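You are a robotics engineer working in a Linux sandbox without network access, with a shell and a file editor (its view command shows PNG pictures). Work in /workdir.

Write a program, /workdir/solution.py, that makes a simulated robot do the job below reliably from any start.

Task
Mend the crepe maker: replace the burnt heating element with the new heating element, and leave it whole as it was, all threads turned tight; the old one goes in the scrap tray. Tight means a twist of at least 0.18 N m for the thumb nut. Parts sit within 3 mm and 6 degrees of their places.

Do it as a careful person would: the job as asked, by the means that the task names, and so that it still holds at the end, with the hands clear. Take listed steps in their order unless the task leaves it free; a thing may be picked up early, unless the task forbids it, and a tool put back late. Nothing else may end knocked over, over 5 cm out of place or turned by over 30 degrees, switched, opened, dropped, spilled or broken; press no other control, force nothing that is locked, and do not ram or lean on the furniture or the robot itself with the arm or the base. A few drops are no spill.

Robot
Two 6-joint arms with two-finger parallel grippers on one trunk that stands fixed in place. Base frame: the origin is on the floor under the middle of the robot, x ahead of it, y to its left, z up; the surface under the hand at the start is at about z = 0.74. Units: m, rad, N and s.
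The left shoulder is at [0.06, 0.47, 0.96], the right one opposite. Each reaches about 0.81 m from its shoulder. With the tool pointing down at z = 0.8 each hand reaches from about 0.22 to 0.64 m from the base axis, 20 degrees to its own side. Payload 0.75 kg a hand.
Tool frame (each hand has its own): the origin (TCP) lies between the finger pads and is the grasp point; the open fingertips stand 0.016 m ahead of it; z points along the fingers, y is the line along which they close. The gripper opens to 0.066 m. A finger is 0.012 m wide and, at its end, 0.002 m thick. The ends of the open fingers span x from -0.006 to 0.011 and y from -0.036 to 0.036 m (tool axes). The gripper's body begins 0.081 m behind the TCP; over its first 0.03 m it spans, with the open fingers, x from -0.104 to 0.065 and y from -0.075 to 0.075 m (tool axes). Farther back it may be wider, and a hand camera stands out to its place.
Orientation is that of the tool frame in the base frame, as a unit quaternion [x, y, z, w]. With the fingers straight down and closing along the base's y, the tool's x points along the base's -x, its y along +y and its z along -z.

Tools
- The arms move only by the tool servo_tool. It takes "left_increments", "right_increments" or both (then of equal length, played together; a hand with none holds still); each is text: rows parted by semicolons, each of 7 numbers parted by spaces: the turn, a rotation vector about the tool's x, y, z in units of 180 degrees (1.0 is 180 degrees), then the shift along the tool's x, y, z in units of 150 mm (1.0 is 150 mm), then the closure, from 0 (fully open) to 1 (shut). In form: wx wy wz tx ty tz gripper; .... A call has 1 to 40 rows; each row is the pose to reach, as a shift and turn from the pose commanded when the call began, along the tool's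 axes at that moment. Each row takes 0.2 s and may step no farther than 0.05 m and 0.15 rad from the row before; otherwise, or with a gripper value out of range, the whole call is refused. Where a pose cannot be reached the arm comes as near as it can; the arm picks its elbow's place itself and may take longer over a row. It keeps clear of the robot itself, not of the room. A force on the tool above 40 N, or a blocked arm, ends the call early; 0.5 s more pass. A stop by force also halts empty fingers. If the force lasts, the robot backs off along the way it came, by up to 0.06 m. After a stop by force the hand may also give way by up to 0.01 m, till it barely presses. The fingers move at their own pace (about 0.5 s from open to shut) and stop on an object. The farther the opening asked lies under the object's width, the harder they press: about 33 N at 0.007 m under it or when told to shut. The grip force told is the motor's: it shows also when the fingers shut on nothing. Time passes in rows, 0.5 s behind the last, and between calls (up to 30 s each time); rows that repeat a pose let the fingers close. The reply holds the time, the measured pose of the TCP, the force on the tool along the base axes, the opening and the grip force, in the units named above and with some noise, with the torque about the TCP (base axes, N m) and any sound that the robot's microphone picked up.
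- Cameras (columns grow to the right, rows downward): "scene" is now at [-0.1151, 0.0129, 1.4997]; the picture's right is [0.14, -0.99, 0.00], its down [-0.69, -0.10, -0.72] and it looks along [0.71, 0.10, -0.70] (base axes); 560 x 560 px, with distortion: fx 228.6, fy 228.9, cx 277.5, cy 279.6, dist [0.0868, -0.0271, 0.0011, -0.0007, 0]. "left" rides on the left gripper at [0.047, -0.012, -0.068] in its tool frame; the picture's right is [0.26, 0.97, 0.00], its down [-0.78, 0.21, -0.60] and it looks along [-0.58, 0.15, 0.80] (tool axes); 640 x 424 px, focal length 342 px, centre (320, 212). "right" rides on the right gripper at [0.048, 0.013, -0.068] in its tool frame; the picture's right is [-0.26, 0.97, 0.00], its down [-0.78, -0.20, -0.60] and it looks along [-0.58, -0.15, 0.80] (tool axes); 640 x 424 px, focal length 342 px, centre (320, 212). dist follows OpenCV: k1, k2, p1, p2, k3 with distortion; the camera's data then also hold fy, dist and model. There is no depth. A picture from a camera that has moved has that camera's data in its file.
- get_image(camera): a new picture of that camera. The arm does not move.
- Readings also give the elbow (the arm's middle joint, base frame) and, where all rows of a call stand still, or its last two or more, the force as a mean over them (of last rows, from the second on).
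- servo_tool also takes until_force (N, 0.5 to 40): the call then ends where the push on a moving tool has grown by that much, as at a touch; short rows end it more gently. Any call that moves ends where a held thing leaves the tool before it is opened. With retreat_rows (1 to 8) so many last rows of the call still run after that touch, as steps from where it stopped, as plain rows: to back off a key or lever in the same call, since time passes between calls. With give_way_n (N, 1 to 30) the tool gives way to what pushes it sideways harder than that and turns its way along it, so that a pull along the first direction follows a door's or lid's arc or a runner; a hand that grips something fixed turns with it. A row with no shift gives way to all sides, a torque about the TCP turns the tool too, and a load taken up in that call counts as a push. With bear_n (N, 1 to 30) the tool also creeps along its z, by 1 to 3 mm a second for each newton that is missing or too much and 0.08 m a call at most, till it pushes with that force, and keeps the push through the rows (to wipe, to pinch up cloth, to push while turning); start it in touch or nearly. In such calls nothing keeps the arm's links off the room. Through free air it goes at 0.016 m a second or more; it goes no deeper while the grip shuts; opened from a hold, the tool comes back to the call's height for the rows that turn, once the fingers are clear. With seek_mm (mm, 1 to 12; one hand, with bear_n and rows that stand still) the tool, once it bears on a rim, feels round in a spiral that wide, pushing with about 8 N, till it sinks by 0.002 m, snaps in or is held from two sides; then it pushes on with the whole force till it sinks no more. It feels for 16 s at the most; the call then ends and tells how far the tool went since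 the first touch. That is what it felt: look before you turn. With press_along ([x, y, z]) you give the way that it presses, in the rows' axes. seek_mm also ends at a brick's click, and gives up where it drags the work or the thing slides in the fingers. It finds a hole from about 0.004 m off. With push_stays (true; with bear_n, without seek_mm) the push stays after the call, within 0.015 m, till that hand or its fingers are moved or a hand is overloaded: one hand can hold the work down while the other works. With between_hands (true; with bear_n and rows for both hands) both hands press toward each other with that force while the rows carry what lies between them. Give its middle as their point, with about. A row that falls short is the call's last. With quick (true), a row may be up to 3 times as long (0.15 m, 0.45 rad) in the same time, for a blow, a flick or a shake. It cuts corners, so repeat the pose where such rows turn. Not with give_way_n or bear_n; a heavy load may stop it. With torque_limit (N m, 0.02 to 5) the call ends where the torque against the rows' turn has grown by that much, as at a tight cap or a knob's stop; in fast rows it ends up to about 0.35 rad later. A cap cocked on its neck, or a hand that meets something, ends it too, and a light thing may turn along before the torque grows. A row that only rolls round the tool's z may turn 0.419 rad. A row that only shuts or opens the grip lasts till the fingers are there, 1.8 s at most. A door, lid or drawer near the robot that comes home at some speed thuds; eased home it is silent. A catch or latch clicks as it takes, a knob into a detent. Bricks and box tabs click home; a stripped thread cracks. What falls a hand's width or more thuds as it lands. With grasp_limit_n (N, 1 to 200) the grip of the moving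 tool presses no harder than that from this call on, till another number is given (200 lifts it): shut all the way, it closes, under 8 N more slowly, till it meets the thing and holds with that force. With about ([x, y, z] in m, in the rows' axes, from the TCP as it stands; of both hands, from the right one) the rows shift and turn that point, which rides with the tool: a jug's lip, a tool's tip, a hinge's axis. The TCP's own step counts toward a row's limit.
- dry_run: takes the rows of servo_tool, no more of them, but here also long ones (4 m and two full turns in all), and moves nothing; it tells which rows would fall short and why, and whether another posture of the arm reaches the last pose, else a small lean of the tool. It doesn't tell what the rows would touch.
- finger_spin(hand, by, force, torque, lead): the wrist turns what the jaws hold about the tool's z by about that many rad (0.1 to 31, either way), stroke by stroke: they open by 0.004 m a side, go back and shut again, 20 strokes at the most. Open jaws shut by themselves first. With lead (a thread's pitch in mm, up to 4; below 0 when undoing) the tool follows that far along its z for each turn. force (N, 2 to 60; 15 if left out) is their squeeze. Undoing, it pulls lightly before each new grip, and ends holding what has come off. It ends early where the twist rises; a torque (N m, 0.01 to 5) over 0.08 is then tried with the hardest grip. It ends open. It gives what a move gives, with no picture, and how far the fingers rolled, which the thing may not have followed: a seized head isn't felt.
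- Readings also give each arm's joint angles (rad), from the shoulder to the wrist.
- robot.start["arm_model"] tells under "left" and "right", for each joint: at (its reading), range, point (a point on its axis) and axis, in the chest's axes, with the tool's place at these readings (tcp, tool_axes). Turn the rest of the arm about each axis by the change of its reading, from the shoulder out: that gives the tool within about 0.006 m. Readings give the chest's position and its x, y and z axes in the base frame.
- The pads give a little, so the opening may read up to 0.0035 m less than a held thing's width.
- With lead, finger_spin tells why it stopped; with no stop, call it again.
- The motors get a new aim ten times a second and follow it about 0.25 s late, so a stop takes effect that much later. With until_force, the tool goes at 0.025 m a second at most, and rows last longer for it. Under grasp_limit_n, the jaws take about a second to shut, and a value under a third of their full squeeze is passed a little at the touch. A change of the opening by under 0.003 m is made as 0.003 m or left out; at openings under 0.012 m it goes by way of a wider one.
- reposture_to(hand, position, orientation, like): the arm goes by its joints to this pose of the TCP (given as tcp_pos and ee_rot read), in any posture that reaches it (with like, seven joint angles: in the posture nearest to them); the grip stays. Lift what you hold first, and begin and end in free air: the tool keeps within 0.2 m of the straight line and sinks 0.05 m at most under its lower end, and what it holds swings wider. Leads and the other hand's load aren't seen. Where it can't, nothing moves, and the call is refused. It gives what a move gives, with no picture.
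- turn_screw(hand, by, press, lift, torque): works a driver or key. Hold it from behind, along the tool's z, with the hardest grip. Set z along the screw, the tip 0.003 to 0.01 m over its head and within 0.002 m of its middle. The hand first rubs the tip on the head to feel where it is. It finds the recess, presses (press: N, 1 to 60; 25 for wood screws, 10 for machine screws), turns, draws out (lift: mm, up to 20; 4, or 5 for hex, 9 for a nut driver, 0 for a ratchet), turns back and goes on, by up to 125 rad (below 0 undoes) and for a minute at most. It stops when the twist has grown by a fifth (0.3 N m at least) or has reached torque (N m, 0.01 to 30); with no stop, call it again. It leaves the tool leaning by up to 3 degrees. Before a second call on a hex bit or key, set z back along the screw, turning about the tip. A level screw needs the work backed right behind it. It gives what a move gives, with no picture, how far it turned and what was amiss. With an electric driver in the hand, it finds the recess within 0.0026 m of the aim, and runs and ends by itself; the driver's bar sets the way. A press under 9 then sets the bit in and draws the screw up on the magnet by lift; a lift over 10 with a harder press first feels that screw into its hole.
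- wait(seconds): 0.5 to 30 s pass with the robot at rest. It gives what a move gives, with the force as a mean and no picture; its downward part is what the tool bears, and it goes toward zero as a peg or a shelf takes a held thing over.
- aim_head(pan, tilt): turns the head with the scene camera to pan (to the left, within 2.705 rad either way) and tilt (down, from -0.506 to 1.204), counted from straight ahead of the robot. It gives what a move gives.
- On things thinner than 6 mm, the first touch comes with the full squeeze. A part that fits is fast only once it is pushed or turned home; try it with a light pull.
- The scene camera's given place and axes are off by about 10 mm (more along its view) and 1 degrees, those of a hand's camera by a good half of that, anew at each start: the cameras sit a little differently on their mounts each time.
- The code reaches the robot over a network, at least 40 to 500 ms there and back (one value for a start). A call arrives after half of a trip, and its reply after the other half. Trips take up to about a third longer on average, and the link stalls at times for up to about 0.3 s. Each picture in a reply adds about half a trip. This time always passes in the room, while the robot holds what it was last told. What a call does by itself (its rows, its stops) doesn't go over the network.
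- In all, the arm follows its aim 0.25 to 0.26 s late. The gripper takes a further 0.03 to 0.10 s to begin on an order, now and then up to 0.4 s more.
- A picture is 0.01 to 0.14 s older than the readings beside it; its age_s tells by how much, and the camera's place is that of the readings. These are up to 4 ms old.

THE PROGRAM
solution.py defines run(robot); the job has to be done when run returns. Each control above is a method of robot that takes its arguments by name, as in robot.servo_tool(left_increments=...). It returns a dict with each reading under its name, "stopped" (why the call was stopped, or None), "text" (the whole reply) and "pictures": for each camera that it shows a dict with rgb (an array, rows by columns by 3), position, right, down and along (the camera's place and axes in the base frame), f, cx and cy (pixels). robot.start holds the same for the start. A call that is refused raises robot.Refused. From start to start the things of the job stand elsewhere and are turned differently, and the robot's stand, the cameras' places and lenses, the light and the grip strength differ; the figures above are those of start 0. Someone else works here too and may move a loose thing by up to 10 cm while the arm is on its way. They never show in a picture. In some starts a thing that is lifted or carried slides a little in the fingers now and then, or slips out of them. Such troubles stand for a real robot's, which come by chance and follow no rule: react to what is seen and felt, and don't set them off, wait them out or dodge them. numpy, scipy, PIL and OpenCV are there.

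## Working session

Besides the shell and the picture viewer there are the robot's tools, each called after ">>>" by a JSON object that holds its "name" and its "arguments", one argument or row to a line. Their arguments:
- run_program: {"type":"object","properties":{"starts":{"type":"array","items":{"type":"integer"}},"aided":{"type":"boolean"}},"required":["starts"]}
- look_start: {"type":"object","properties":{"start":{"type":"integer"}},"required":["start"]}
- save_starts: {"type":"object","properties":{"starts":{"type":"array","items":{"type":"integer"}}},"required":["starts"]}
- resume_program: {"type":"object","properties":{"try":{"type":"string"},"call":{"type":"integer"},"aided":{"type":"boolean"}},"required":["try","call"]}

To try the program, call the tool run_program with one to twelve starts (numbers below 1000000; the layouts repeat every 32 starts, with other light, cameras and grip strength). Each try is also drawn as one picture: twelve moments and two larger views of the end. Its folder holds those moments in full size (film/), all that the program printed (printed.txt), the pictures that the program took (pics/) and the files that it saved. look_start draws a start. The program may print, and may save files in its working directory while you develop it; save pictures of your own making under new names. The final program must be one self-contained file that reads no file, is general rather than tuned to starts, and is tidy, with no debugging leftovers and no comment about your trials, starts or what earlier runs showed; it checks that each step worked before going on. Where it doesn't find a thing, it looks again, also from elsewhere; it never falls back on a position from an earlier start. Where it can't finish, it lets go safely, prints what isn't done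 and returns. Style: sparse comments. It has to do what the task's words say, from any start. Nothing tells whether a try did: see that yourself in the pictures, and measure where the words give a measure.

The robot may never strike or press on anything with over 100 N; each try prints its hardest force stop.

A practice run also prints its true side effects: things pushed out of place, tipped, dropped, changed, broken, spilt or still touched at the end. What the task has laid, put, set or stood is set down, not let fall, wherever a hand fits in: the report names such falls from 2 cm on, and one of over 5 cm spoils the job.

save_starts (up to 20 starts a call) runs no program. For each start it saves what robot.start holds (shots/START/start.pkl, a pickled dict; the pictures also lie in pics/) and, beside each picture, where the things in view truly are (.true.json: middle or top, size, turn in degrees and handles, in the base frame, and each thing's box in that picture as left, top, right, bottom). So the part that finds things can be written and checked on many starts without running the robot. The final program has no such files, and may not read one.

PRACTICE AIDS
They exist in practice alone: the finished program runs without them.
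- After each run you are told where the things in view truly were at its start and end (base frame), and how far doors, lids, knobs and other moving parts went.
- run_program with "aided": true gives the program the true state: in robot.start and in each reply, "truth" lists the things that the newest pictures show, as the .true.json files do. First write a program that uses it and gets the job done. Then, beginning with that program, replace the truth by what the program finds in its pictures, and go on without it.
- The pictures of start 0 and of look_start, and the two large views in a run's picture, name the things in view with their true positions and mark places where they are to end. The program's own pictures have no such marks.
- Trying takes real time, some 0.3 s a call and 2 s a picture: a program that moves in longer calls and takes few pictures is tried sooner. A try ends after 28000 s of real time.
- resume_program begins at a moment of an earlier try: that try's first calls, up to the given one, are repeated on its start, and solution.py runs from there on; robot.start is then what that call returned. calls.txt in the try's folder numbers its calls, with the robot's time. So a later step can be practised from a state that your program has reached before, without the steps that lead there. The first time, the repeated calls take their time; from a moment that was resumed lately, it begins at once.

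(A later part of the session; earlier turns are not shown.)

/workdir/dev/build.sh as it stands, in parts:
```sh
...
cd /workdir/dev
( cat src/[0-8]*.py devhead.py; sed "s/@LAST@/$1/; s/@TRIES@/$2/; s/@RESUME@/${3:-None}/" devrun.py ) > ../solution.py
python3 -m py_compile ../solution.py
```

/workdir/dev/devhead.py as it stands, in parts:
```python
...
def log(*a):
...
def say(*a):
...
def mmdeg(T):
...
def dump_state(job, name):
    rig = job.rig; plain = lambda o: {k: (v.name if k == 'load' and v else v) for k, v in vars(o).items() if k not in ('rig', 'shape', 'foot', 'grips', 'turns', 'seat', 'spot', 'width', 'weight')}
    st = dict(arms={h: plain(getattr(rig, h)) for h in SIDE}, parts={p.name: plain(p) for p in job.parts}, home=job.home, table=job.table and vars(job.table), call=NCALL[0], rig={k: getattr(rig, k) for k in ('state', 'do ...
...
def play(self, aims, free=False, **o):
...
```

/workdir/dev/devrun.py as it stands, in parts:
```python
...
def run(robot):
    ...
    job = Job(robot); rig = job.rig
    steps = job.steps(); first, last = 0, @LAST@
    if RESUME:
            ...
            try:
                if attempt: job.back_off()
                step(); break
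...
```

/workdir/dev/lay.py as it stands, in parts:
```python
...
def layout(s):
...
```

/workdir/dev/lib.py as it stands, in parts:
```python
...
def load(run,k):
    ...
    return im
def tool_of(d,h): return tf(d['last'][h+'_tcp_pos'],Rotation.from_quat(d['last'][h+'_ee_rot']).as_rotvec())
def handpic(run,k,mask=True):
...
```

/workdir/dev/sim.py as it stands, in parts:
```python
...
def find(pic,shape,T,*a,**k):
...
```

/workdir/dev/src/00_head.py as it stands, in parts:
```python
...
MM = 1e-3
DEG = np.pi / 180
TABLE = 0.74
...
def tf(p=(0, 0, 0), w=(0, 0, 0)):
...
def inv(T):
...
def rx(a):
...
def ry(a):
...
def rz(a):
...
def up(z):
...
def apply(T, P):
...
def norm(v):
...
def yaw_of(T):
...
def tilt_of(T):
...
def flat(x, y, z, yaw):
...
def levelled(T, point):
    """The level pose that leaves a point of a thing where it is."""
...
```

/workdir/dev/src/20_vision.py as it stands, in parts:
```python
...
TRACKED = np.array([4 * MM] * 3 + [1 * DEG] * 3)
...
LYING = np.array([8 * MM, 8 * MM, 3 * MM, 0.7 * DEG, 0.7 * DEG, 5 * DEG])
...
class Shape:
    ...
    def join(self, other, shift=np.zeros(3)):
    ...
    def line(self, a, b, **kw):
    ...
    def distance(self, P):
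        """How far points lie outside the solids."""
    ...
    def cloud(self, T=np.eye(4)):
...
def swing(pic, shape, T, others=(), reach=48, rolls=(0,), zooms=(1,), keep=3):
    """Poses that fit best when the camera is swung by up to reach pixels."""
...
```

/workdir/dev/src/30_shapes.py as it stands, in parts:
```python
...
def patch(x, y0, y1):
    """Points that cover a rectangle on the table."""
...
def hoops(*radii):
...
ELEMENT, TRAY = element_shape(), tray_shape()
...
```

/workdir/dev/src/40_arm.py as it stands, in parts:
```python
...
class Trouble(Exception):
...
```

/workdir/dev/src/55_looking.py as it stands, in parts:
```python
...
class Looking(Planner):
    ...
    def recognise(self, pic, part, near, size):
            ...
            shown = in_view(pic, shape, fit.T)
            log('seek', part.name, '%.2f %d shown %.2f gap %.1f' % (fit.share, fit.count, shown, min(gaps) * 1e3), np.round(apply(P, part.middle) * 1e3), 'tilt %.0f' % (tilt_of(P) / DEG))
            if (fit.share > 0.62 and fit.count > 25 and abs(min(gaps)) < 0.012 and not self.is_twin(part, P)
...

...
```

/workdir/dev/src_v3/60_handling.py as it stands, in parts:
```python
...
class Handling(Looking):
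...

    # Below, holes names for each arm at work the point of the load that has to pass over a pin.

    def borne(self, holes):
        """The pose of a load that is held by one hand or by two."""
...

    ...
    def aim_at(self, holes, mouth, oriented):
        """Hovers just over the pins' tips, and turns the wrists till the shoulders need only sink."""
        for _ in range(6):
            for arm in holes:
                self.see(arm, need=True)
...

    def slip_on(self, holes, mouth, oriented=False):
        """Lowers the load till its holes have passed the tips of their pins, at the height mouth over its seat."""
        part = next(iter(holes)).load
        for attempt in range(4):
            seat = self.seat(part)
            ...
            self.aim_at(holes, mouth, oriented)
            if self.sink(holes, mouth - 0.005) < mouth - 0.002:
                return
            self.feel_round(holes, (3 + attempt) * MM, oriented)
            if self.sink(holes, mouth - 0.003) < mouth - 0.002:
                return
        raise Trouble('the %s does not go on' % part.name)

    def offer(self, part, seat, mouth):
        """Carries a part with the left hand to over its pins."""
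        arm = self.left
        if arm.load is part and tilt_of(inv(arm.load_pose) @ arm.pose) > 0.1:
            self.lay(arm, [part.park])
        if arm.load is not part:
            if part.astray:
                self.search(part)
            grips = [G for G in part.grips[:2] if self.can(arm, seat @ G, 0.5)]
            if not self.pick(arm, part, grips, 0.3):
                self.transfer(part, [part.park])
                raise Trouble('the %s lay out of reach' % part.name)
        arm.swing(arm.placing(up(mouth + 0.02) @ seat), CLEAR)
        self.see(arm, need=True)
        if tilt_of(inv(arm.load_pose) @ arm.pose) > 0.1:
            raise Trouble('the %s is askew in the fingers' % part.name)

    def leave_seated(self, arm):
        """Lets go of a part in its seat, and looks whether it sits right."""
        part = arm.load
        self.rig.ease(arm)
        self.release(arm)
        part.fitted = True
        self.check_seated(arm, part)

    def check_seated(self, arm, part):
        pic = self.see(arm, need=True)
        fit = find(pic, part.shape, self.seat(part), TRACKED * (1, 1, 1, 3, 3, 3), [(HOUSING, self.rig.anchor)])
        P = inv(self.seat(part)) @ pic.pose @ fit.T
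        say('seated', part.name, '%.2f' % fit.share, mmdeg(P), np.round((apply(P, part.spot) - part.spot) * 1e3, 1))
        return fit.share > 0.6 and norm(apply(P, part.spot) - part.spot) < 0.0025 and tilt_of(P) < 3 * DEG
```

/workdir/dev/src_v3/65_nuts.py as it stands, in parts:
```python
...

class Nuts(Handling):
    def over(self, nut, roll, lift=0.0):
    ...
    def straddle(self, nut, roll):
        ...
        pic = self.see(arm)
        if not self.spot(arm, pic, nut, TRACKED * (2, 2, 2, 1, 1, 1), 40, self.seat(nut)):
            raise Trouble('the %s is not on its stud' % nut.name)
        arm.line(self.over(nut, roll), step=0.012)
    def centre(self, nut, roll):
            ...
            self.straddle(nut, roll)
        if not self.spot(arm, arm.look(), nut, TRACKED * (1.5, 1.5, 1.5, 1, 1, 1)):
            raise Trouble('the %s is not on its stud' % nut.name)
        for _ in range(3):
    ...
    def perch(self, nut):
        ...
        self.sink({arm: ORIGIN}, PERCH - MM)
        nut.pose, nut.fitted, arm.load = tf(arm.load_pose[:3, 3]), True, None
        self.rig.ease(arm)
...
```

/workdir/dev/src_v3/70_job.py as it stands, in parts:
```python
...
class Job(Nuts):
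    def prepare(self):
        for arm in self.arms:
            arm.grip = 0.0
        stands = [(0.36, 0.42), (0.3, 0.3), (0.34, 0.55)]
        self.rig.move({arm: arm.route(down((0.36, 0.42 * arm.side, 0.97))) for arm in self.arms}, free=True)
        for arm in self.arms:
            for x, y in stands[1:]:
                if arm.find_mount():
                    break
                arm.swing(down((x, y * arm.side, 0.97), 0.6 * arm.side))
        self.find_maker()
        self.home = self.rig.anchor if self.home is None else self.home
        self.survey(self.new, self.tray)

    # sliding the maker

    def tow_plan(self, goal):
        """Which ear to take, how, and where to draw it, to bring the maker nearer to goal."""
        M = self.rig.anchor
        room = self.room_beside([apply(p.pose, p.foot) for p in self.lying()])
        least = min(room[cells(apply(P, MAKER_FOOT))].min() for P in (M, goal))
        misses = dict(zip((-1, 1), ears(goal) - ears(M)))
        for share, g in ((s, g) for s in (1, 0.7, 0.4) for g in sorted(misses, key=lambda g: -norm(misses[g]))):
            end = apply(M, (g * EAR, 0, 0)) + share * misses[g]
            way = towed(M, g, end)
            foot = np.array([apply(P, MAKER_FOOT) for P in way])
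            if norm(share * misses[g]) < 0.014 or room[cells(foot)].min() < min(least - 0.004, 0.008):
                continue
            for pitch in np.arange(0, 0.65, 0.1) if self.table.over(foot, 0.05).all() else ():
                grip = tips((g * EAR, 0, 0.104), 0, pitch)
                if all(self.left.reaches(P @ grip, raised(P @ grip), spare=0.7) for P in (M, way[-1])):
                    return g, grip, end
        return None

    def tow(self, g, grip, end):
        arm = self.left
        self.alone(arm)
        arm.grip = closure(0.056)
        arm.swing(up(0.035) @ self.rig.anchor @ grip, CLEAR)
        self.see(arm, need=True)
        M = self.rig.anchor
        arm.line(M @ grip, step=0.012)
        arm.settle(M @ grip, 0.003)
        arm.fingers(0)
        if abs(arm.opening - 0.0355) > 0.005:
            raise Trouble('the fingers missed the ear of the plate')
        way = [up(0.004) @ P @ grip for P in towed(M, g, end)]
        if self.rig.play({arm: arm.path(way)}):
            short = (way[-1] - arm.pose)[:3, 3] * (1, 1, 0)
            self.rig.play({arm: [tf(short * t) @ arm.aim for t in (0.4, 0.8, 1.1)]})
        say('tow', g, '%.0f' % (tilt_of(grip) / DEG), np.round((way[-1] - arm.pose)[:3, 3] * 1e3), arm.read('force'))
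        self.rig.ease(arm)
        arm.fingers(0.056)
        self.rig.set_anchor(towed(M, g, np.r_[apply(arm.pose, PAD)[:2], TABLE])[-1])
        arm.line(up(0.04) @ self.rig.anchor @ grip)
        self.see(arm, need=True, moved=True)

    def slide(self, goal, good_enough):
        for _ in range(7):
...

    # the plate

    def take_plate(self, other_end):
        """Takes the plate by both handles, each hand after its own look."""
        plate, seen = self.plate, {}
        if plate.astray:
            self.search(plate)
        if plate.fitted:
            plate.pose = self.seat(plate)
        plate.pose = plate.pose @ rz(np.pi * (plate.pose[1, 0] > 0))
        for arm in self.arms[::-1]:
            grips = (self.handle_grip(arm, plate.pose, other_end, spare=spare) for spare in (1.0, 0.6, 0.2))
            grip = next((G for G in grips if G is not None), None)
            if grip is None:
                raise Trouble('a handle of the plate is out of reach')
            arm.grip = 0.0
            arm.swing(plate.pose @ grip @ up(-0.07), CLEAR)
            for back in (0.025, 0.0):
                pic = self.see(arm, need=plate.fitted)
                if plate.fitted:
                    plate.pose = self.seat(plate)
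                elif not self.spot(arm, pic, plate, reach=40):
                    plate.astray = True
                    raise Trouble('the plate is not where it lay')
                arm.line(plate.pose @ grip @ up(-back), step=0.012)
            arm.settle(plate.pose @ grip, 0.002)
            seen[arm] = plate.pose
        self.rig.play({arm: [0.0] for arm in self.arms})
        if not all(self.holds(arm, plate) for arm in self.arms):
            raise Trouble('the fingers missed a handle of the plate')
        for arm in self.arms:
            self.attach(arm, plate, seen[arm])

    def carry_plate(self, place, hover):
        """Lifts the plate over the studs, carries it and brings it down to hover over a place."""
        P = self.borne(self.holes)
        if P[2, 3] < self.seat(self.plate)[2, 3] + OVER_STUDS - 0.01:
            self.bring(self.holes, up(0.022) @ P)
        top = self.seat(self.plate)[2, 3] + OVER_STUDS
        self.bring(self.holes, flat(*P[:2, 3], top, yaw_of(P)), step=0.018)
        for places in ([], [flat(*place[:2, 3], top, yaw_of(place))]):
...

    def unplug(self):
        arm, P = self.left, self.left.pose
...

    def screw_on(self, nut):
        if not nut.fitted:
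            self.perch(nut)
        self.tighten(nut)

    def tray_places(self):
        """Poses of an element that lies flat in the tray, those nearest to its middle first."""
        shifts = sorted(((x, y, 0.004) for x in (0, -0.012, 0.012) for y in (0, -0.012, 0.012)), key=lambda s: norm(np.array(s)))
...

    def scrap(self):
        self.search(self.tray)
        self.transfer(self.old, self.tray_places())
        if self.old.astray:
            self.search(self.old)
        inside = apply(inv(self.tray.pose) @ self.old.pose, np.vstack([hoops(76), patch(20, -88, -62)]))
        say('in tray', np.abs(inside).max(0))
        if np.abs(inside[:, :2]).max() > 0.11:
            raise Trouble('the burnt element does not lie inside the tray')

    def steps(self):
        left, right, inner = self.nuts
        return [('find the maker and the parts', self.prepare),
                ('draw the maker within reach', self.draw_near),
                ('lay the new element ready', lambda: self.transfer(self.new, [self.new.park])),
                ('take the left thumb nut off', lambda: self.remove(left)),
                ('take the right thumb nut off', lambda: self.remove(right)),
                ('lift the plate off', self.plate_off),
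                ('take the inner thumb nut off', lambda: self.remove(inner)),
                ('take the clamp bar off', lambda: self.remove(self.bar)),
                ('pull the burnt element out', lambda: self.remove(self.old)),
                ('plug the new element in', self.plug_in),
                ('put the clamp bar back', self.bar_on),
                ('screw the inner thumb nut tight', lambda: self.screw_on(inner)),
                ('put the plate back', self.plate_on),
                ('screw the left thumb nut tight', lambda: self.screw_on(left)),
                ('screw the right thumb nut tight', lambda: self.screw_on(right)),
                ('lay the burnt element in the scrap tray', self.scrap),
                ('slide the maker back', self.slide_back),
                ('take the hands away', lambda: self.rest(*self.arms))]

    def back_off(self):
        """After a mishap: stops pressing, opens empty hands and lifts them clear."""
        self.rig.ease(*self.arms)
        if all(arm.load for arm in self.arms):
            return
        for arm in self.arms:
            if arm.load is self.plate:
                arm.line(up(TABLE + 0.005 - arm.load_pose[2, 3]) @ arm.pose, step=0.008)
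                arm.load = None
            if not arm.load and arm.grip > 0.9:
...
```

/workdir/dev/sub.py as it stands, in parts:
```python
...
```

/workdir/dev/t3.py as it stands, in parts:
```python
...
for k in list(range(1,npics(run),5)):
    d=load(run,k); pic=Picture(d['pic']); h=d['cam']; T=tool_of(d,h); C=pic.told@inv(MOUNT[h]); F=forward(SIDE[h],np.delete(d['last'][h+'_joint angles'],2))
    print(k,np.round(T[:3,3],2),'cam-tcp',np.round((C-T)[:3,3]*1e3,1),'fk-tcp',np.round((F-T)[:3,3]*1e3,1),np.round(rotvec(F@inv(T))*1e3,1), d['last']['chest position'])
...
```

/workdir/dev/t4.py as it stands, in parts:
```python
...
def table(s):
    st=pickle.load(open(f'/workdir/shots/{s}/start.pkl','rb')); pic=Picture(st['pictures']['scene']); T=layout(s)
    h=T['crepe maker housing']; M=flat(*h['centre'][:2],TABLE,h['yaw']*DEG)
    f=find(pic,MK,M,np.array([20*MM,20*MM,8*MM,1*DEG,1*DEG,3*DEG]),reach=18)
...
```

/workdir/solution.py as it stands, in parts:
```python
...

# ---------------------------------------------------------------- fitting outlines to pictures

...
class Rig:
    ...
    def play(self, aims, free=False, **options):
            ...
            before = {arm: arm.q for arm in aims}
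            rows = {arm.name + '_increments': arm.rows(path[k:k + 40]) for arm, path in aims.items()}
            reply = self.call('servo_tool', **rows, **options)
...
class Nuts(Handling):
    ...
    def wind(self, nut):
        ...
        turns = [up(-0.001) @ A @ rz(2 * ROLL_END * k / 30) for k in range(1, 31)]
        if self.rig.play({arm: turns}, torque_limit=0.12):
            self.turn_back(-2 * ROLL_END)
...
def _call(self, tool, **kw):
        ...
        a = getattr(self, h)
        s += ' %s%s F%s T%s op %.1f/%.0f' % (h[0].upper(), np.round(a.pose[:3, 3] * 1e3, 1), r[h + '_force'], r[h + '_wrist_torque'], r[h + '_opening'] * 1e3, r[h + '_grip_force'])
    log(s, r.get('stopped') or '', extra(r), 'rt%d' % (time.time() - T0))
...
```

```bash
cd /workdir/dev; python3 - <<'E'
s=open('src/60_handling.py').read()
fit=s[s.index("    # Below, holes names"):s.index("    def offer(")]
head='''

# ---------------------------------------------------------------- taking and putting

LEAN = 0.72


class Handling(Looking):
    def holds(self, arm, part):
        widths = (part.width, 0.01) if part is self.bar else (part.width,)
        return any(abs(arm.opening - width) < 0.004 for width in widths)

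    def attach(self, arm, part, pose):
        arm.load, arm.carried, arm.span = part, inv(arm.camera(arm.q)) @ pose, arm.opening
        part.fitted = False

    def take(self, arm, part, grip):
        """Grips a part, in its seat or where it lies, at the tool pose grip in the part's frame."""
        self.alone(arm)
        arm.grip = closure(part.width + FINGER_ROOM)
        arm.swing(part.pose @ grip @ up(-0.035), CLEAR)
        pic = self.see(arm, need=part.fitted)
        if part.fitted:
            part.pose = self.seat(part)
        if not self.spot(arm, pic, part, *((TRACKED, 18) if part.fitted else (LYING, 40))):
            self.lose(part, 'where it was')
        part.astray = not part.fitted
        arm.approach(part.pose @ grip)
        arm.fingers(0)
        if not self.holds(arm, part):
            raise Trouble('the fingers missed the %s' % part.name)
        self.attach(arm, part, part.pose)

    def lift(self, arm, height=0.03):
        arm.line(up(height) @ arm.pose, step=0.012)
        self.see(arm)

    def carry(self, arm, P):
        """Swings the load to the pose P, high enough to pass over the maker."""
        hang = arm.pose[2, 3] - arm.load.shape.cloud(arm.load_pose)[:, 2].min()
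        arm.swing(arm.placing(P), max(CLEAR, TABLE + 0.14 + hang))

    def release(self, arm):
        part = arm.load
        part.pose, part.astray, arm.load = arm.load_pose, True, None
        arm.fingers(arm.opening + min(FINGER_ROOM, 0.8 * arm.opening))
        arm.line(arm.pose @ up(-0.035))

    def put(self, arm, place):
        part = arm.load
        self.carry(arm, up(0.014) @ place)
        self.see(arm)
        arm.line(arm.placing(up(0.0005) @ place), step=0.006, free=False)
        self.release(arm)
        if tilt_of(place) < 0.01:
            self.spot(arm, arm.look(), part, guess=place)

    def lay(self, arm, places):
        """Puts what a hand holds down at the first of the places that it reaches."""
        grip = inv(arm.load_pose) @ arm.pose
        for spare, place in ((s, P) for s in (0.8, 0.2) for P in places):
            place = self.holdable(arm, arm.load, place, grip, spare)
            if place is not None:
                return self.put(arm, place)
        raise Trouble('there is no place within reach for the %s' % arm.load.name)

    def let_go(self, *arms):
        """Lowers what the hands hold till it is borne, wherever that is, and opens them."""
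        for _ in range(30):
            before = [arm.pose for arm in arms]
            if min(apply(T, PAD)[2] for T in before) < TABLE + 0.008:
                break
            self.rig.play({arm: arm.path([up(-0.008) @ arm.pose]) for arm in arms})
            if any((T - arm.pose)[2, 3] < 0.003 or arm.read('force')[2] > 10 for arm, T in zip(arms, before)):
                break
        self.rig.ease(*arms)
        for arm in arms:
            self.release(arm)

    def pick(self, arm, part, grips, spare):
        """Takes a part from where it lies with the first of the grips that the arm can use."""
        for grip in grips:
            pose = self.holdable(arm, part, part.pose, grip, spare)
            if pose is not None:
                part.pose = pose
                self.take(arm, part, grip)
                self.lift(arm)
                return True
        return False

    def transfer(self, part, places):
        """Brings a part to one of the places or, where no grip serves at both ends, a stage nearer."""
        for spare in (1.0, 0.3):
            grips = {arm: [G for G in part.grips if any(self.grips_at(arm, part, P, [G], spare) for P in places)]
                     for arm in self.arms}
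            for arm in self.arms:
                if self.pick(arm, part, grips[arm], spare):
                    return self.lay(arm, places)
            for giver, taker in ((a, b) for a in self.arms for b in self.arms if grips[b]):
                if self.hand_over(part, giver, taker, grips[taker], spare):
                    return
        raise Trouble('the %s is out of reach' % part.name)

    def hand_over(self, part, giver, taker, wanted, spare):
        """Lays a part where the taker can use one of the grips that it wants."""
        usable = self.grips_at(giver, part, part.pose, None, spare)
        near = part.pose[:2, 3] if giver is taker else (self.table.low[0] + 0.13, -0.06)
        yaws = np.array([-90, -120, 180, -150, -60, 150, -30, 90, 120, 0][:10 // len(part.turns) or 1]) * DEG
        gap, overhang = (0.02, 0.0) if spare > 0.5 else (0.01, 0.052 * (part.shape is ELEMENT))
        for P in self.free_places(part.foot, near, yaws, self.footprints(part), gap, overhang, 0.25) if usable else ():
            grips = self.grips_at(giver, part, P, usable, spare + 0.2)
            if grips and self.grips_at(taker, part, P, wanted, spare + 0.4):
                self.pick(giver, part, grips, spare)
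                self.lay(giver, [P])
                return True
        return False

    def stow(self, part):
        """Sees to it that a part lies at its park."""
        for _ in range(4):
            self.ready(part)
            misses = [norm(apply(part.pose @ turn - part.park, part.foot)).max() for turn in part.turns]
            if min(misses) < 0.025:
                return
            self.transfer(part, [part.park])
        raise Trouble('the %s cannot be laid aside' % part.name)

    # parts that have tumbled

    def ready(self, part):
        """Finds a part that has gone astray, and sets it upright if it has tumbled."""
        for _ in range(5):
            if part.astray:
                self.search(part)
            if not (tilt_of(part.pose) > 0.45 if part.shape is NUT else part is self.bar and part.pose[2, 1] > 0.6):
                return
            self.turn_up(part)
        raise Trouble('the %s cannot be set upright' % part.name)

    def turnings(self, part, pose):
        """Ways to turn a tumbled part a stage toward upright: its pose, the grip, and the attitude to let it go in."""
        if part is self.bar:
            return [(pose, tf(part.middle) @ rx(-np.pi / 2) @ tips((0, 0, 0), yaw, pitch), rz(np.pi / 2) @ rx(0.84))
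                    for pitch in (0, 0.3, -0.3, 0.6) for yaw in (0, np.pi)]
        tilt, centre, ways = tilt_of(pose), apply(pose, part.middle), []
        excess = tilt - np.pi / 2 * (tilt > 2)
        leans = [(a, b) for a in (0.4, 0.55, LEAN, 0.1) for b in (0.4, 0.55, LEAN, 0.1) if -0.1 < excess - a - b < 0.33]
        leans.sort(key=lambda ab: abs(excess - sum(ab)))
        for before, after in leans + [(a, -a) for a in (0, 0.35, -0.35, 0.65, -0.65)]:
            for yaw in np.arange(12) * np.pi / 6 if tilt > 2.8 else [np.arctan2(pose[1, 2], pose[0, 2])]:
                P = flat(*centre, yaw) @ ry(tilt) @ tf(-part.middle)
                for T in (tips(centre, yaw, -before), tips(centre, yaw + np.pi, before)):
                    ways.append((P, inv(P) @ T @ up(0.003 * (tilt < 2)), ry(tilt - before - after)))
        return ways

    def turn_up(self, part):
        """Takes a part with the hand leaning one way, and sets it down with the hand leaning the other."""
        things, opening, ways = self.things(part), part.width + FINGER_ROOM, self.turnings(part, part.pose)
        places = {arm: list(self.free_places(
            part.foot, part.centre[:2], bearing(arm, part.centre) + np.array([90, -90, 60, -60, 120, -120]) * DEG,
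            self.footprints(part), 0.02, -0.02, 0.3))[:1500:5] for arm in self.arms}

        def goes_on(arm, P):
            onward = self.turnings(part, P)[:2] if part.shape is NUT and 0.45 < tilt_of(P) < 2 else None
            return not onward or any(self.can(arm, Q @ grip, 0.7, things, opening) for Q, grip, _ in onward)

        for spare in (0.7, 0.25):
            for (pose, grip, attitude), arm in ((way, arm) for way in ways for arm in self.arms):
                if self.can(arm, pose @ grip, spare, things, opening):
                    for place in (up(0.001) @ P @ part.grounded(attitude) for P in places[arm]):
                        if self.can(arm, place @ grip, spare + 0.2, things, opening) and goes_on(arm, place):
                            part.pose = pose
                            self.take(arm, part, grip)
                            self.lift(arm)
                            return self.put(arm, place)
        raise Trouble('the %s has fallen out of reach' % part.name)


# ---------------------------------------------------------------- fitting parts over pins

class Fitting(Handling):
    """holes names, for each arm at work, the point of the load that has to pass over a pin."""

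'''
fit=fit[fit.index('    def borne'):]
tail='''    def offer(self, part, seat, mouth):
        """Carries a part with the left hand to over its pins."""
        arm = self.left
        self.ready(part)
        grips = [G for G in part.upright if self.can(arm, seat @ G, 0.5)]
        if not self.pick(arm, part, grips, 0.3):
            self.stow(part)
            if not self.pick(arm, part, grips, 0.1):
                raise Trouble('the %s is out of reach' % part.name)
        self.carry(arm, up(mouth + 0.02) @ seat)
        self.see(arm, need=True)
        if tilt_of(inv(arm.load_pose) @ arm.pose) < np.pi - 0.12:
            raise Trouble('the %s is askew in the fingers' % part.name)

    def leave_seated(self, arm):
        part = arm.load
        self.rig.ease(arm)
        self.release(arm)
        part.fitted, part.astray = True, False
        self.check_seated(arm, part)

    def check_seated(self, arm, part):
        pic = self.see(arm)
        fit = find(pic, part.shape, self.seat(part), TRACKED * (1, 1, 1, 3, 3, 3), [(HOUSING, self.rig.anchor)])
        P = inv(self.seat(part)) @ pic.pose @ fit.T
        spot = part.spot * (-arm.side, 1, 1)
        say('seated', part.name, '%.2f' % fit.share, mmdeg(P), np.round((apply(P, spot) - spot) * 1e3, 1))
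        if fit.share < 0.55 or np.any(np.abs(apply(P, spot) - spot) > (0.004, 0.004, 0.0028)) or tilt_of(P) > 4 * DEG:
            part.pose = pic.pose @ fit.T
            self.lose(part, 'down in its seat')

    def look_up(self, part):
        """Finds a part that has gone astray, which may have dropped into its seat."""
        if part.astray:
            self.search(part)
            x, y, z = apply(inv(self.seat(part)) @ part.pose, part.middle) - part.middle
            bare = self.plate.fitted or part not in self.nuts[:2]
            part.fitted = np.hypot(x, y) < 0.005 and abs(z) < (0.017 if part.shape is NUT else 0.003) and tilt_of(part.pose) < 0.15
'''.replace("            bare = self.plate.fitted or part not in self.nuts[:2]\n","")
open('src/60_handling.py','w').write(head+fit+tail)
E
cat > /tmp/e.py <<'E'
from sub import sub
sub('65','class Nuts(Handling)','class Nuts(Fitting)')
sub('65',"""40, self.seat(nut)):
            raise Trouble('the %s is not on its stud' % nut.name)""","""40, self.seat(nut)):
            self.lose(nut, 'on its stud')""")
sub('65',"""(1.5, 1.5, 1.5, 1, 1, 1)):
            raise Trouble('the %s is not on its stud' % nut.name)""","""(1.5, 1.5, 1.5, 1, 1, 1)):
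            self.lose(nut, 'on its stud')""")
sub('65',"nut.pose, nut.fitted, arm.load = tf(arm.load_pose[:3, 3]), True, None","nut.pose, nut.fitted, nut.astray, arm.load = tf(arm.load_pose[:3, 3]), True, False, None")
s=open('src/70_job.py').read()
def between(a,b,new):
    global s
    i=s.index(a); j=s.index(b,i) if b else len(s); s=s[:i]+new+s[j:]
between("    def prepare(self):","    # sliding the maker",'''    def prepare(self):
        for arm in self.arms:
            arm.grip = 0.0
        self.rig.move({arm: arm.route(down((0.36, 0.42 * arm.side, 0.97))) for arm in self.arms}, free=True)
        for arm in self.arms:
            for x, y in ((0.3, 0.3), (0.34, 0.55), (0.25, 0.45)):
                if arm.find_mount():
                    break
                arm.swing(down((x, y * arm.side, 0.97), 0.6 * arm.side))
        self.find_maker()
        self.home = self.rig.anchor
        self.survey(self.new, self.tray)

''')
between("    def tow_plan(self, goal):","    def slide(self, goal",'''    def tow_plan(self, goal):
        """Which hand is to take which ear, how, and where to draw it, to bring the maker nearer to goal."""
        M = self.rig.anchor
        room = self.room_beside(self.footprints()[1:])
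        least = min(room[cells(apply(P, MAKER_FOOT))].min() for P in (M, goal))
        misses = dict(zip((-1, 1), ears(goal) - ears(M)))
        for share, g in ((s, g) for s in (1, 0.7, 0.4) for g in sorted(misses, key=lambda g: -norm(misses[g]))):
            end = apply(M, (g * EAR, 0, 0)) + share * misses[g]
            way = towed(M, g, end)
            foot = np.array([apply(P, MAKER_FOOT) for P in way])
            if (norm(share * misses[g]) < 0.014 or room[cells(foot)].min() < min(least - 0.004, 0.008)
                    or not self.table.over(foot, 0.05).all()):
                continue
            for pitch, arm in ((p, arm) for p in np.arange(0, 0.65, 0.1) for arm in self.arms):
                grip = tips((g * EAR, 0, 0.106), np.pi * (arm.side < 0), pitch) @ up(0.007)
                if all(arm.reaches(P @ grip, raised(P @ grip), spare=0.7) for P in (M, way[-1])):
                    return arm, g, grip, end
        return None

    def tow(self, arm, g, grip, end):
        self.alone(arm)
        arm.grip = closure(0.056)
        arm.swing(self.rig.anchor @ grip @ up(-0.045), CLEAR)
        self.see(arm, need=True)
        M = self.rig.anchor
        arm.approach(M @ grip)
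        arm.fingers(0)
        if abs(arm.opening - 0.0355) > 0.005:
            raise Trouble('the fingers missed the ear of the plate')
        way = [up(0.002) @ P @ grip for P in towed(M, g, end)]
        if self.rig.play({arm: arm.path(way)}):
            short = (way[-1] - arm.pose)[:3, 3] * (1, 1, 0)
            self.rig.play({arm: [tf(short * t) @ arm.aim for t in (0.4, 0.8, 1.1)]})
        say('tow', arm.name, g, '%.0f' % (tilt_of(grip) / DEG), np.round((way[-1] - arm.pose)[:3, 3] * 1e3), arm.read('force'), arm.opening)
        self.rig.ease(arm)
        arm.fingers(0.056)
        self.rig.set_anchor(towed(M, g, np.r_[apply(arm.pose, PAD)[:2], TABLE])[-1])
        arm.line(arm.pose @ up(-0.045))
        if not (self.face(arm, apply(self.rig.anchor, (0.06 * g, 0, 0.1)), 0.27) and self.see(arm, moved=True).maker_seen):
            self.find_maker()

''')
between("    # the plate\n","    def unplug(self):",'''    # the plate

    @property
    def holes(self):
        return {arm: np.array([-arm.side * EAR, 0, 0.031]) for arm in self.arms}

    def handle_grips(self, other_end):
        """For each hand, how it can hold the plate both where it is and at the other end, or None."""
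        plate = self.plate
        if plate.astray:
            self.search(plate)
        if plate.fitted:
            plate.pose = self.seat(plate)
        plate.pose = plate.pose @ rz(np.pi * (plate.pose[1, 0] > 0))
        options = {arm: (self.handle_grip(arm, plate.pose, other_end, spare=s) for s in (1.0, 0.6, 0.2)) for arm in self.arms}
        return {arm: next((G for G in options[arm] if G is not None), None) for arm in self.arms[::-1]}

    def drag_plate(self):
        """Slides the plate over the table to its park, with whichever hand reaches it."""
        plate = self.plate
        for arm, grip in self.handle_grips(plate.park).items():
            if grip is not None:
                self.take(arm, plate, grip)
                over = up(max(0.0, plate.pose[2, 3] - TABLE) + MM) @ plate.park
                arm.line(arm.placing(over), step=0.01)
                return self.let_go(arm)
        raise Trouble('the plate is out of reach')

    def take_plate(self, other_end):
        """Takes the plate by both handles, each hand after its own look."""
        plate, seen = self.plate, {}
        if any(grip is None for grip in self.handle_grips(other_end).values()) and not plate.fitted:
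            self.drag_plate()
        for arm, grip in self.handle_grips(other_end).items():
            if grip is None:
                raise Trouble('a handle of the plate is out of reach')
            arm.grip = 0.0
            arm.swing(plate.pose @ grip @ up(-0.07), CLEAR)
            for back in (0.025, 0.0):
                pic = self.see(arm, need=plate.fitted)
                if plate.fitted:
                    plate.pose = self.seat(plate)
                elif not self.spot(arm, pic, plate, reach=40):
                    self.lose(plate, 'where it was')
                arm.line(plate.pose @ grip @ up(-back), step=0.012)
            arm.settle(plate.pose @ grip)
            seen[arm] = plate.pose
        self.rig.play({arm: [0.0] for arm in self.arms})
        if not all(self.holds(arm, plate) for arm in self.arms):
            raise Trouble('the fingers missed a handle of the plate')
        for arm in self.arms:
            self.attach(arm, plate, seen[arm])

    def carry_plate(self, place, hover):
        """Lifts the plate over the studs, carries it and brings it down to hover over a place."""
        P, top = self.borne(self.holes), self.seat(self.plate)[2, 3] + OVER_STUDS
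        if P[2, 3] < top - 0.01:
            self.bring(self.holes, up(0.022) @ P)
        for Q, step in ((flat(*P[:2, 3], top, yaw_of(P)), 0.018), (flat(*place[:2, 3], top, yaw_of(place)), 0.022),
                        (up(hover) @ place, 0.018)):
            self.bring(self.holes, Q, step=step)
            for arm in self.arms:
                self.see(arm)
            log('plate', mmdeg(self.borne(self.holes)), [arm.read('force') for arm in self.arms])

    def leave_plate(self, place):
        self.bring(self.holes, up(-0.002) @ place, free=False)
        self.plate.pose = self.borne(self.holes)
        log('plate down', mmdeg(inv(place) @ self.plate.pose), [arm.read('force') for arm in self.arms])
        self.rig.ease(*self.arms)
        for arm in self.arms:
            arm.load = None
        self.rig.play({arm: [OPEN] for arm in self.arms})
        self.rig.move({arm: arm.path([arm.pose @ up(-0.04)]) for arm in self.arms}, free=True)

    def park_plate(self):
        plate = self.plate
        self.carry_plate(plate.park, 0.014)
        self.leave_plate(plate.park)
        plate.astray = not self.spot(self.left, self.left.look(), plate)

    def plate_off(self):
        self.take_plate(self.plate.park)
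        self.park_plate()

    def plate_on(self):
        plate = self.plate
        self.take_plate(self.seat(plate))
        self.carry_plate(self.seat(plate), PLATE_MOUTH + 0.022)
        self.slip_on(self.holes, PLATE_MOUTH, deep=True)
        self.leave_plate(self.seat(plate))
        plate.fitted, plate.astray = True, False
        for arm in self.arms:
            self.check_seated(arm, plate)

    # the inside

    def remove(self, part):
        """Takes a part out of the maker and lays it aside."""
        arm = self.left
        self.look_up(part)
        if part.fitted:
            if part.shape is NUT:
                self.unscrew(part)
            else:
                part.pose = self.seat(part)
                self.take(arm, part, part.grips[0])
                if part is self.old:
                    self.unplug()
                arm.line(up(0.03) @ arm.pose, step=0.008, free=False)
                self.lift(arm, 0.02)
            self.lay(arm, [part.park])
        self.stow(part)

''')
between("    def screw_on(self, nut):","    def tray_places",'''    def screw_on(self, nut):
        self.look_up(nut)
        if not nut.fitted:
            self.perch(nut)
        self.tighten(nut)

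''')
between("    def scrap(self):",None,'''    def scrap(self):
        for _ in range(5):
            self.search(self.tray)
            self.ready(self.old)
            inside = apply(inv(self.tray.pose) @ self.old.pose, np.vstack([hoops(76), patch(20, -88, -62)]))
            say('in tray', np.abs(inside).max(0))
            if np.all(np.abs(inside) < (0.109, 0.109, 0.016)):
                return
            self.transfer(self.old, self.tray_places())
        raise Trouble('the burnt element does not lie inside the tray')

    def steps(self):
        left, right, inner = self.nuts
        return [('find the maker and the parts', self.prepare),
                ('draw the maker within reach', self.draw_near),
                ('lay the new element ready', lambda: self.stow(self.new)),
                ('take the left thumb nut off', lambda: self.remove(left)),
                ('take the right thumb nut off', lambda: self.remove(right)),
                ('lift the plate off', self.plate_off),
                ('take the inner thumb nut off', lambda: self.remove(inner)),
                ('take the clamp bar off', lambda: self.remove(self.bar)),
                ('pull the burnt element out', lambda: self.remove(self.old)),
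                ('plug the new element in', self.plug_in),
                ('put the clamp bar back', self.bar_on),
                ('screw the inner thumb nut tight', lambda: self.screw_on(inner)),
                ('put the plate back', self.plate_on),
                ('screw the left thumb nut tight', lambda: self.screw_on(left)),
                ('screw the right thumb nut tight', lambda: self.screw_on(right)),
                ('lay the burnt element in the scrap tray', self.scrap),
                ('slide the maker back', self.slide_back)]

    # mishaps

    def set_down(self, arms):
        """Puts what the hands hold down at its park or, failing that, where it is."""
        part = arms[0].load
        try:
            if len(arms) == 2:
                return self.park_plate()
            if part is not self.plate:
                if arms[0].pose[2, 3] < CLEAR - 0.03:
                    self.lift(arms[0])
                spare = self.free_places(part.foot, arms[0].pose[:2, 3], np.arange(6) * np.pi / 3, self.footprints(), 0.015)
                return self.lay(arms[0], [part.park] + list(spare)[:300:3])
        except Trouble as trouble:
            print(trouble)
        if any(arm.load for arm in arms):
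            self.let_go(*(arm for arm in arms if arm.load))

    def clear_hands(self):
        """Stops pressing, sets down what is held, and lifts the hands clear."""
        self.rig.ease(*self.arms)
        for arm in self.arms:
            if not arm.load and arm.grip == 1 and arm.opening > 0.004:
                arm.fingers(arm.opening + 0.014)
            if not arm.load and arm.pose[2, 3] < CLEAR - 0.01:
                back = arm.pose @ up(-0.03)
                self.rig.play({arm: arm.path([back, raised(back)])})
        holders = [arm for arm in self.arms if arm.load]
        if holders:
            self.set_down(holders)

    def recover(self):
        self.clear_hands()
        if self.maker_missed:
            self.find_maker()
            if self.plate.fitted and self.old.fitted:
                self.draw_near()

    def retire(self):
        self.clear_hands()
        self.rest(*self.arms)
''')
open('src/70_job.py','w').write(s)
sub('60','''    def slip_on(self, holes, mouth, oriented=False):
        """Lowers the load till its holes have passed the tips of their pins, at the height mouth over its seat."""
        part = next(iter(holes)).load
''','''    def slip_on(self, holes, mouth, oriented=False, deep=False):
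        """Lowers the load till its holes have passed the tips of their pins, at the height mouth over its seat."""
        part = next(iter(holes)).load

        def passes(depth):
            return (self.sink(holes, mouth - depth) < mouth - 0.002
                    and (not deep or self.sink(holes, mouth - 0.011) < mouth - 0.006))

''')
sub('60','''            if self.sink(holes, mouth - 0.005) < mouth - 0.002:
                return
''','''            if passes(0.005):
                return
''')
sub('60','''            if self.sink(holes, mouth - 0.003) < mouth - 0.002:
''','''            if passes(0.0035):
''')
sub('60',"        for _ in range(6):\n            for arm in holes:","        for _ in range(5):\n            for arm in holes:")
E
python3 - < /tmp/e.py
cat > src/90_run.py <<'E'


def run(robot):
    job = Job(robot)

    def attempt(name, step, tries):
        for count in range(tries):
            try:
                if count:
                    job.recover()
                step()
                return True
            except (Trouble, robot.Refused) as trouble:
                print('%s: %s' % (name, trouble))
        return False

    steps = job.steps()
    while steps and attempt(*steps[0], tries=6):
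        steps.pop(0)
    undone = [name for name, _ in steps]
    if not attempt('take the hands away', job.retire, tries=3):
        undone.append('take the hands away')
    print('Not done: ' + '; '.join(undone) if undone else 'Done.')
E
sed -i 's/job.back_off()/job.recover()/; s/steps = job.steps();/steps = job.steps() + [("retire", job.retire)];/' devrun.py; sed -i "s/'foot', 'grips',/'foot', 'grips', 'upright', 'middle',/" devhead.py; ./build.sh 99 6 && python3 sim.py 0 && python3 sim.py 18
```

```text
!! lay the new element ready: the new element cannot be found (call 68)
!! lay the new element ready: the new element cannot be found (call 111)
!! lay the new element ready: the new element cannot be found (call 154)
!! lay the new element ready: the new element cannot be found (call 197)
!! lay the new element ready: the new element cannot be found (call 240)
!! lay the new element ready: the new element cannot be found (call 283)
0 ok 623 s [283] [123] 2554
!! lay the new element ready: the new element cannot be found (call 68)
!! lay the new element ready: the new element cannot be found (call 111)
!! lay the new element ready: the new element cannot be found (call 154)
!! lay the new element ready: the new element cannot be found (call 197)
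!! lay the new element ready: the new element cannot be found (call 240)
!! lay the new element ready: the new element cannot be found (call 283)
18 ok 418 s [283] [135] 1570
```

```bash
cd /workdir/dev; cat > sim.py <<'E'
"""Kinematic stand-in: runs solution.py against an ideal robot. usage: sim.py START [DROP_CHANCE SEED]"""
import sys,os,pickle,json,numpy as np,types,time
from scipy.spatial.transform import Rotation as Rot
start=int(sys.argv[1]); CH=float(sys.argv[2]) if len(sys.argv)>2 else 0; rng=np.random.default_rng([start,int(sys.argv[3]) if len(sys.argv)>3 else 0])
os.makedirs(f'/tmp/sim_start{start}',exist_ok=True); os.chdir(f'/tmp/sim_start{start}')
for f in os.listdir('.'): os.remove(f)
S=types.ModuleType('s'); exec(compile(open('/workdir/solution.py').read(),'solution.py','exec'),S.__dict__)
sys.path.insert(0,'/workdir/dev'); from lay import layout
from numpy import pi
tf,inv,up,rx,ry,rz,flat,apply,norm,TABLE=S.tf,S.inv,S.up,S.rx,S.ry,S.rz,S.flat,S.apply,S.norm,S.TABLE
class Refused(Exception): pass
J=[None]; L=layout(start)
tr=lambda n:flat(*L[n]['centre'][:2],TABLE,np.radians(L[n]['yaw']))
TB=pickle.load(open('/workdir/dev/tables.pkl','rb'))[start]
W={}; HELD={}; DROPS=[]
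def true(p):
    for h,(q,rel) in HELD.items():
        if q is p: return r.T[h]@rel
    return W[p] if p in W else J[0].seat(p)
def lower(p,P):
    j=J[0]; things=[(S.HOUSING,j.rig.anchor)]+[(q.shape,true(q)) for q in j.parts[:-1] if q is not p]
    P=up(TABLE-p.shape.cloud(P)[:,2].min())@P
    while min(s.distance(p.shape.cloud(inv(T)@P)).min() for s,T in things)<0: P=up(.001)@P
    return P
def settle(p,P,thrown=False):
    j=J[0]; c=apply(P,p.middle); d=c-apply(j.seat(p),p.middle)
    if not thrown and norm(d[:2])<.005 and d[2]<.016: W.pop(p,None); return
    t=S.tilt_of(P); b=np.arctan2(P[1,2],P[0,2])
    if thrown: c=c+np.r_[rng.normal(0,.025 if p.shape is S.NUT else .012,2),0]; c[:2]=np.clip(c[:2],j.table.low+.02,j.table.high-.02)
    if p.shape is S.NUT:
        t=rng.choice([0,.8,pi/2,pi/2,pi]) if thrown else 0 if t<.58 else .8 if t<1.1 else pi/2 if t<2.04 else pi
        A=rz(rng.uniform(0,7) if thrown else b)@ry(t)
    else:
        A=rz(np.arctan2(P[1,0],P[0,0])+thrown*rng.normal(0,.25))@rx(pi/2*(p.shape is S.BAR and (rng.random()<.5 if thrown else abs(P[2,1])>.89)))
    Q=lower(p,tf(c)@A@tf(-p.middle))
    if p.shape is not S.NUT and p.shape.cloud(Q)[:,2].min()>TABLE+.01 and thrown:
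        Q=min((lower(p,tf(c)@tf(w=a*np.array([np.cos(k),np.sin(k),0]))@A@tf(-p.middle)) for a in(0,.15,.3,.45) for k in np.arange(8)*pi/4),key=lambda Q:apply(Q,p.middle)[2])
    W[p]=Q
    if thrown: DROPS.append(p.name); S.log('DROP',p.name,np.round(apply(inv(j.rig.anchor)@Q,p.middle)*1e3),'tilt %.0f'%np.degrees(S.tilt_of(Q)))
class Robot:
    Refused=Refused
    def __init__(s):
        s.start=pickle.load(open(f'/workdir/shots/{start}/start.pkl','rb')); s.start['truth']=list(L.values())
        s.T={h:tf(s.start[h+'_tcp_pos'],Rot.from_quat(s.start[h+'_ee_rot']).as_rotvec()) for h in S.SIDE}; s.op={h:.066 for h in S.SIDE}; s.t=0; s.C=dict(s.T); s.rows=0; s.F=0
    def reply(s,**k):
        r=dict(s.start); r.update(text='',stopped=None,clock=s.t); r.update(k)
        for h in S.SIDE:
            r[h+'_tcp_pos']=list(s.T[h][:3,3]); r[h+'_ee_rot']=list(Rot.from_matrix(s.T[h][:3,:3]).as_quat()); r[h+'_opening']=s.op[h]; r[h+'_force']=[0,0,s.F]
            r[h+'_joint angles']=list(np.insert(S.inverse(S.SIDE[h],s.T[h]),2,0)); r[h+'_wrist_torque']=[0,0,0.5*(s.op[h]<.03)]
        return r
    def shut(s,h):
        j=J[0]; p=apply(s.T[h],S.PAD); c=[(norm(apply(j.rig.anchor,(g*.13,0,.1))-p),.0355,None) for g in(-1,1) if j.plate.fitted and .05<s.op[h]<.06]
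        for part in j.parts[:-1]:
            P=true(part); w=part.width if part is not j.bar or abs(P[:3,1]@s.T[h][:3,1])>.7 else .01
            c+=[(norm(apply(P,part.spot*(g,1,1))-p),w,part) for g in(-1,1)]
        d,w,part=min(c,key=lambda c:c[0])
        if d>.014: return 0
        if part: HELD[h]=part,inv(s.T[h])@true(part)
        return w
    def drop(s,h,thrown=False):
        if h in HELD:
            p=HELD[h][0]; P=true(p); del HELD[h]
            if not HELD: settle(p,P,thrown)
    def servo_tool(s,**k):
        n=0; stopped='torque' if 'torque_limit' in k else None; s.F=0
        for h in S.SIDE:
            if h+'_increments' not in k: continue
            rows=[np.array(r.split(),float) for r in k[h+'_increments'].split(';')]; A=s.C[h]; B=A; qr=S.inverse(S.SIDE[h],s.T[h]); n=len(rows); q0=S.inverse(S.SIDE[h],A)
            assert n<=40
            if 'torque_limit' in k: rows=rows[:5]
            slip=h in HELD and n>7 and all(r[6]==1 for r in rows) and max(norm(r[3:6]) for r in rows)>.5 and DROPS.count(HELD[h][0].name)<2 and rng.random()<CH
            if slip: rows=rows[:1+int(rng.random()**1.5*n)]; stopped='left the tool'
            for r in rows:
                C=A@tf(r[3:6]*.15,r[:3]*pi); d=S.twist(inv(B)@C); B=C; q=S.inverse(S.SIDE[h],C)
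                assert norm(d[:3])<=.05 and (norm(d[3:])<=.15 or (norm(d[3:5])<.003 and abs(d[5])<.419)),(h,d)
                assert np.all(q>S.LOW-.1) and np.all(q<S.HIGH+.1) and np.abs(q-q0).max()<.6,(h,q,q0); q0=q; qr=np.clip(qr,q-S.FRICTION*.9,q+S.FRICTION*.9)
                s.C[h]=B; s.T[h]=S.forward(S.SIDE[h],qr-getattr(J[0].rig,h).sag(qr)); o=.066*(1-r[6])
                if o>.001: s.drop(h); s.op[h]=o
                elif h not in HELD and s.op[h]>.001 and abs(s.op[h]-.0355)>1e-6: s.op[h]=s.shut(h)
            if slip: s.drop(h,True); s.op[h]=0
            if stopped and 'tool' in stopped: s.C[h]=s.T[h]
            if h in HELD and HELD[h][0] is J[0].plate and len(HELD)==1 and (lower(J[0].plate,true(J[0].plate))-true(J[0].plate))[2,3]>0: s.F=12
        s.t+=.2*n+.7; s.rows+=n
        return s.reply(stopped=stopped)
    def get_image(s,camera):
        p=dict(s.start['pictures'][camera])
        if camera in S.SIDE:
            C=s.T[camera]@S.MOUNT[camera]; p.update(position=C[:3,3],right=C[:3,0],down=C[:3,1],along=C[:3,2]); p['rgb']=p['rgb'][:40,:40]
        return s.reply(pictures={camera:p})
    def wait(s,seconds): s.t+=seconds; return s.reply()
    def aim_head(s,**k): return s.reply()
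_find=S.find
def find(pic,shape,T,*a,**k):
    if pic.w==560 and J[0].home is None: return _find(pic,shape,T,*a,**k)
    ps=[p for p in J[0].parts if p.shape is shape]
    if ps:
        p=min(ps,key=lambda p:norm(apply(true(p)-T,p.middle))); P=true(p)
        if shape is S.NUT: P=tf(apply(P,p.middle))@tf(w=Rot.align_vectors([P[:3,2]],[T[:3,2]])[0].as_rotvec())@tf(w=S.rotvec(T))@tf(-p.middle)
        elif shape is not S.ELEMENT: P=min((P@tf(p.middle)@t@tf(-p.middle) for t in(np.eye(4),rz(pi),rx(pi),ry(pi))),key=lambda Q:norm(S.rotvec(inv(Q)@T)))
        if norm(apply(P-T,p.middle))>.025 or norm(S.rotvec(inv(P)@T))>.4: return S.Fit(inv(pic.pose)@T,np.eye(6),.2,20.)
        T=P
    return S.Fit(inv(pic.pose)@T,np.eye(6)*1e6,1.,200.)
S.find=find
def scan(pic,shape,poses,size,*a,**k):
    if pic.w==560: return [tr('crepe maker housing')]
    return [true(p) for p in J[0].parts if shape in(p.shape,S.CORES.get(p.shape)) and np.abs(apply(true(p)-poses[0],p.middle)[:2]).max()<size]
S.scan=scan; S.spin=lambda pic,shape,core,T:T; S.in_view=lambda *a:1; S.Picture.blank=lambda *a:None
S.Arm.find_mount=lambda s:True
def rt(s,pic):
    if s.home is None: s.rig.anchor=tr('crepe maker housing')
    t=S.Table.__new__(S.Table); vars(t).update(TB['table']); t.tray=TB['tray']; t.rings=lambda:[S.levelled(W[p],p.middle) for p in(s.new,s.old) if p in W]; return t
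S.Job.read_table=rt
S.dump_state=lambda j,k:S.log('STATE',k,S.NCALL,r.t)
S.say=lambda *a:(S.log('**',*a),print(start,*a) if str(a[0]).startswith(('!!','Trace')) and 'slipped' not in a[0] else 0)
_init=S.Job.__init__
def init(s,r):
    _init(s,r); J[0]=s; W[s.new]=flat(*TB['new'][:2,3],TABLE,S.yaw_of(TB['new'])); W[s.tray]=TB['tray']
S.Job.__init__=init
t0=time.time(); r=Robot(); S.run(r); print(start,'left out:',[p.name for p in W if p not in(J[0].old,J[0].tray)],round(r.t),'s',S.NCALL,S.NPIC,len(DROPS),'drops','cpu %.0f'%(time.time()-t0))
E
python3 sim.py 0; python3 sim.py 18; python3 sim.py 0 0.4 1
```

```text
0 !! lift the plate off: a pose is out of reach of the left arm (call 131)
a pose is out of reach of the left arm
0 !! lift the plate off: a pose is out of reach of the left arm (call 173)
a pose is out of reach of the left arm
0 !! lift the plate off: a pose is out of reach of the left arm (call 216)
a pose is out of reach of the left arm
0 !! lift the plate off: a pose is out of reach of the left arm (call 250)
0 !! lift the plate off: a pose is out of reach of the left arm (call 257)
0 !! lift the plate off: a pose is out of reach of the left arm (call 264)
0 left out: ['new element', 'left thumb nut', 'right thumb nut', 'plate'] 454 s [264] [77] 0 drops cpu 4
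18 !! lift the plate off: a pose is out of reach of the left arm (call 121)
18 !! lift the plate off: a pose is out of reach of the left arm (call 129)
18 !! lift the plate off: a pose is out of reach of the left arm (call 136)
18 !! lift the plate off: a pose is out of reach of the left arm (call 143)
18 !! lift the plate off: a pose is out of reach of the left arm (call 150)
18 !! lift the plate off: a pose is out of reach of the left arm (call 157)
18 left out: ['new element', 'left thumb nut', 'right thumb nut'] 300 s [157] [53] 0 drops cpu 3
0 !! take the right thumb nut off: the right thumb nut has fallen out of reach (call 155)
0 !! take the right thumb nut off: the right thumb nut has fallen out of reach (call 156)
0 !! take the right thumb nut off: the right thumb nut has fallen out of reach (call 157)
0 !! take the right thumb nut off: the right thumb nut has fallen out of reach (call 158)
0 !! take the right thumb nut off: the right thumb nut has fallen out of reach (call 159)
0 left out: ['new element', 'left thumb nut', 'right thumb nut'] 313 s [159] [54] 3 drops cpu 3
```

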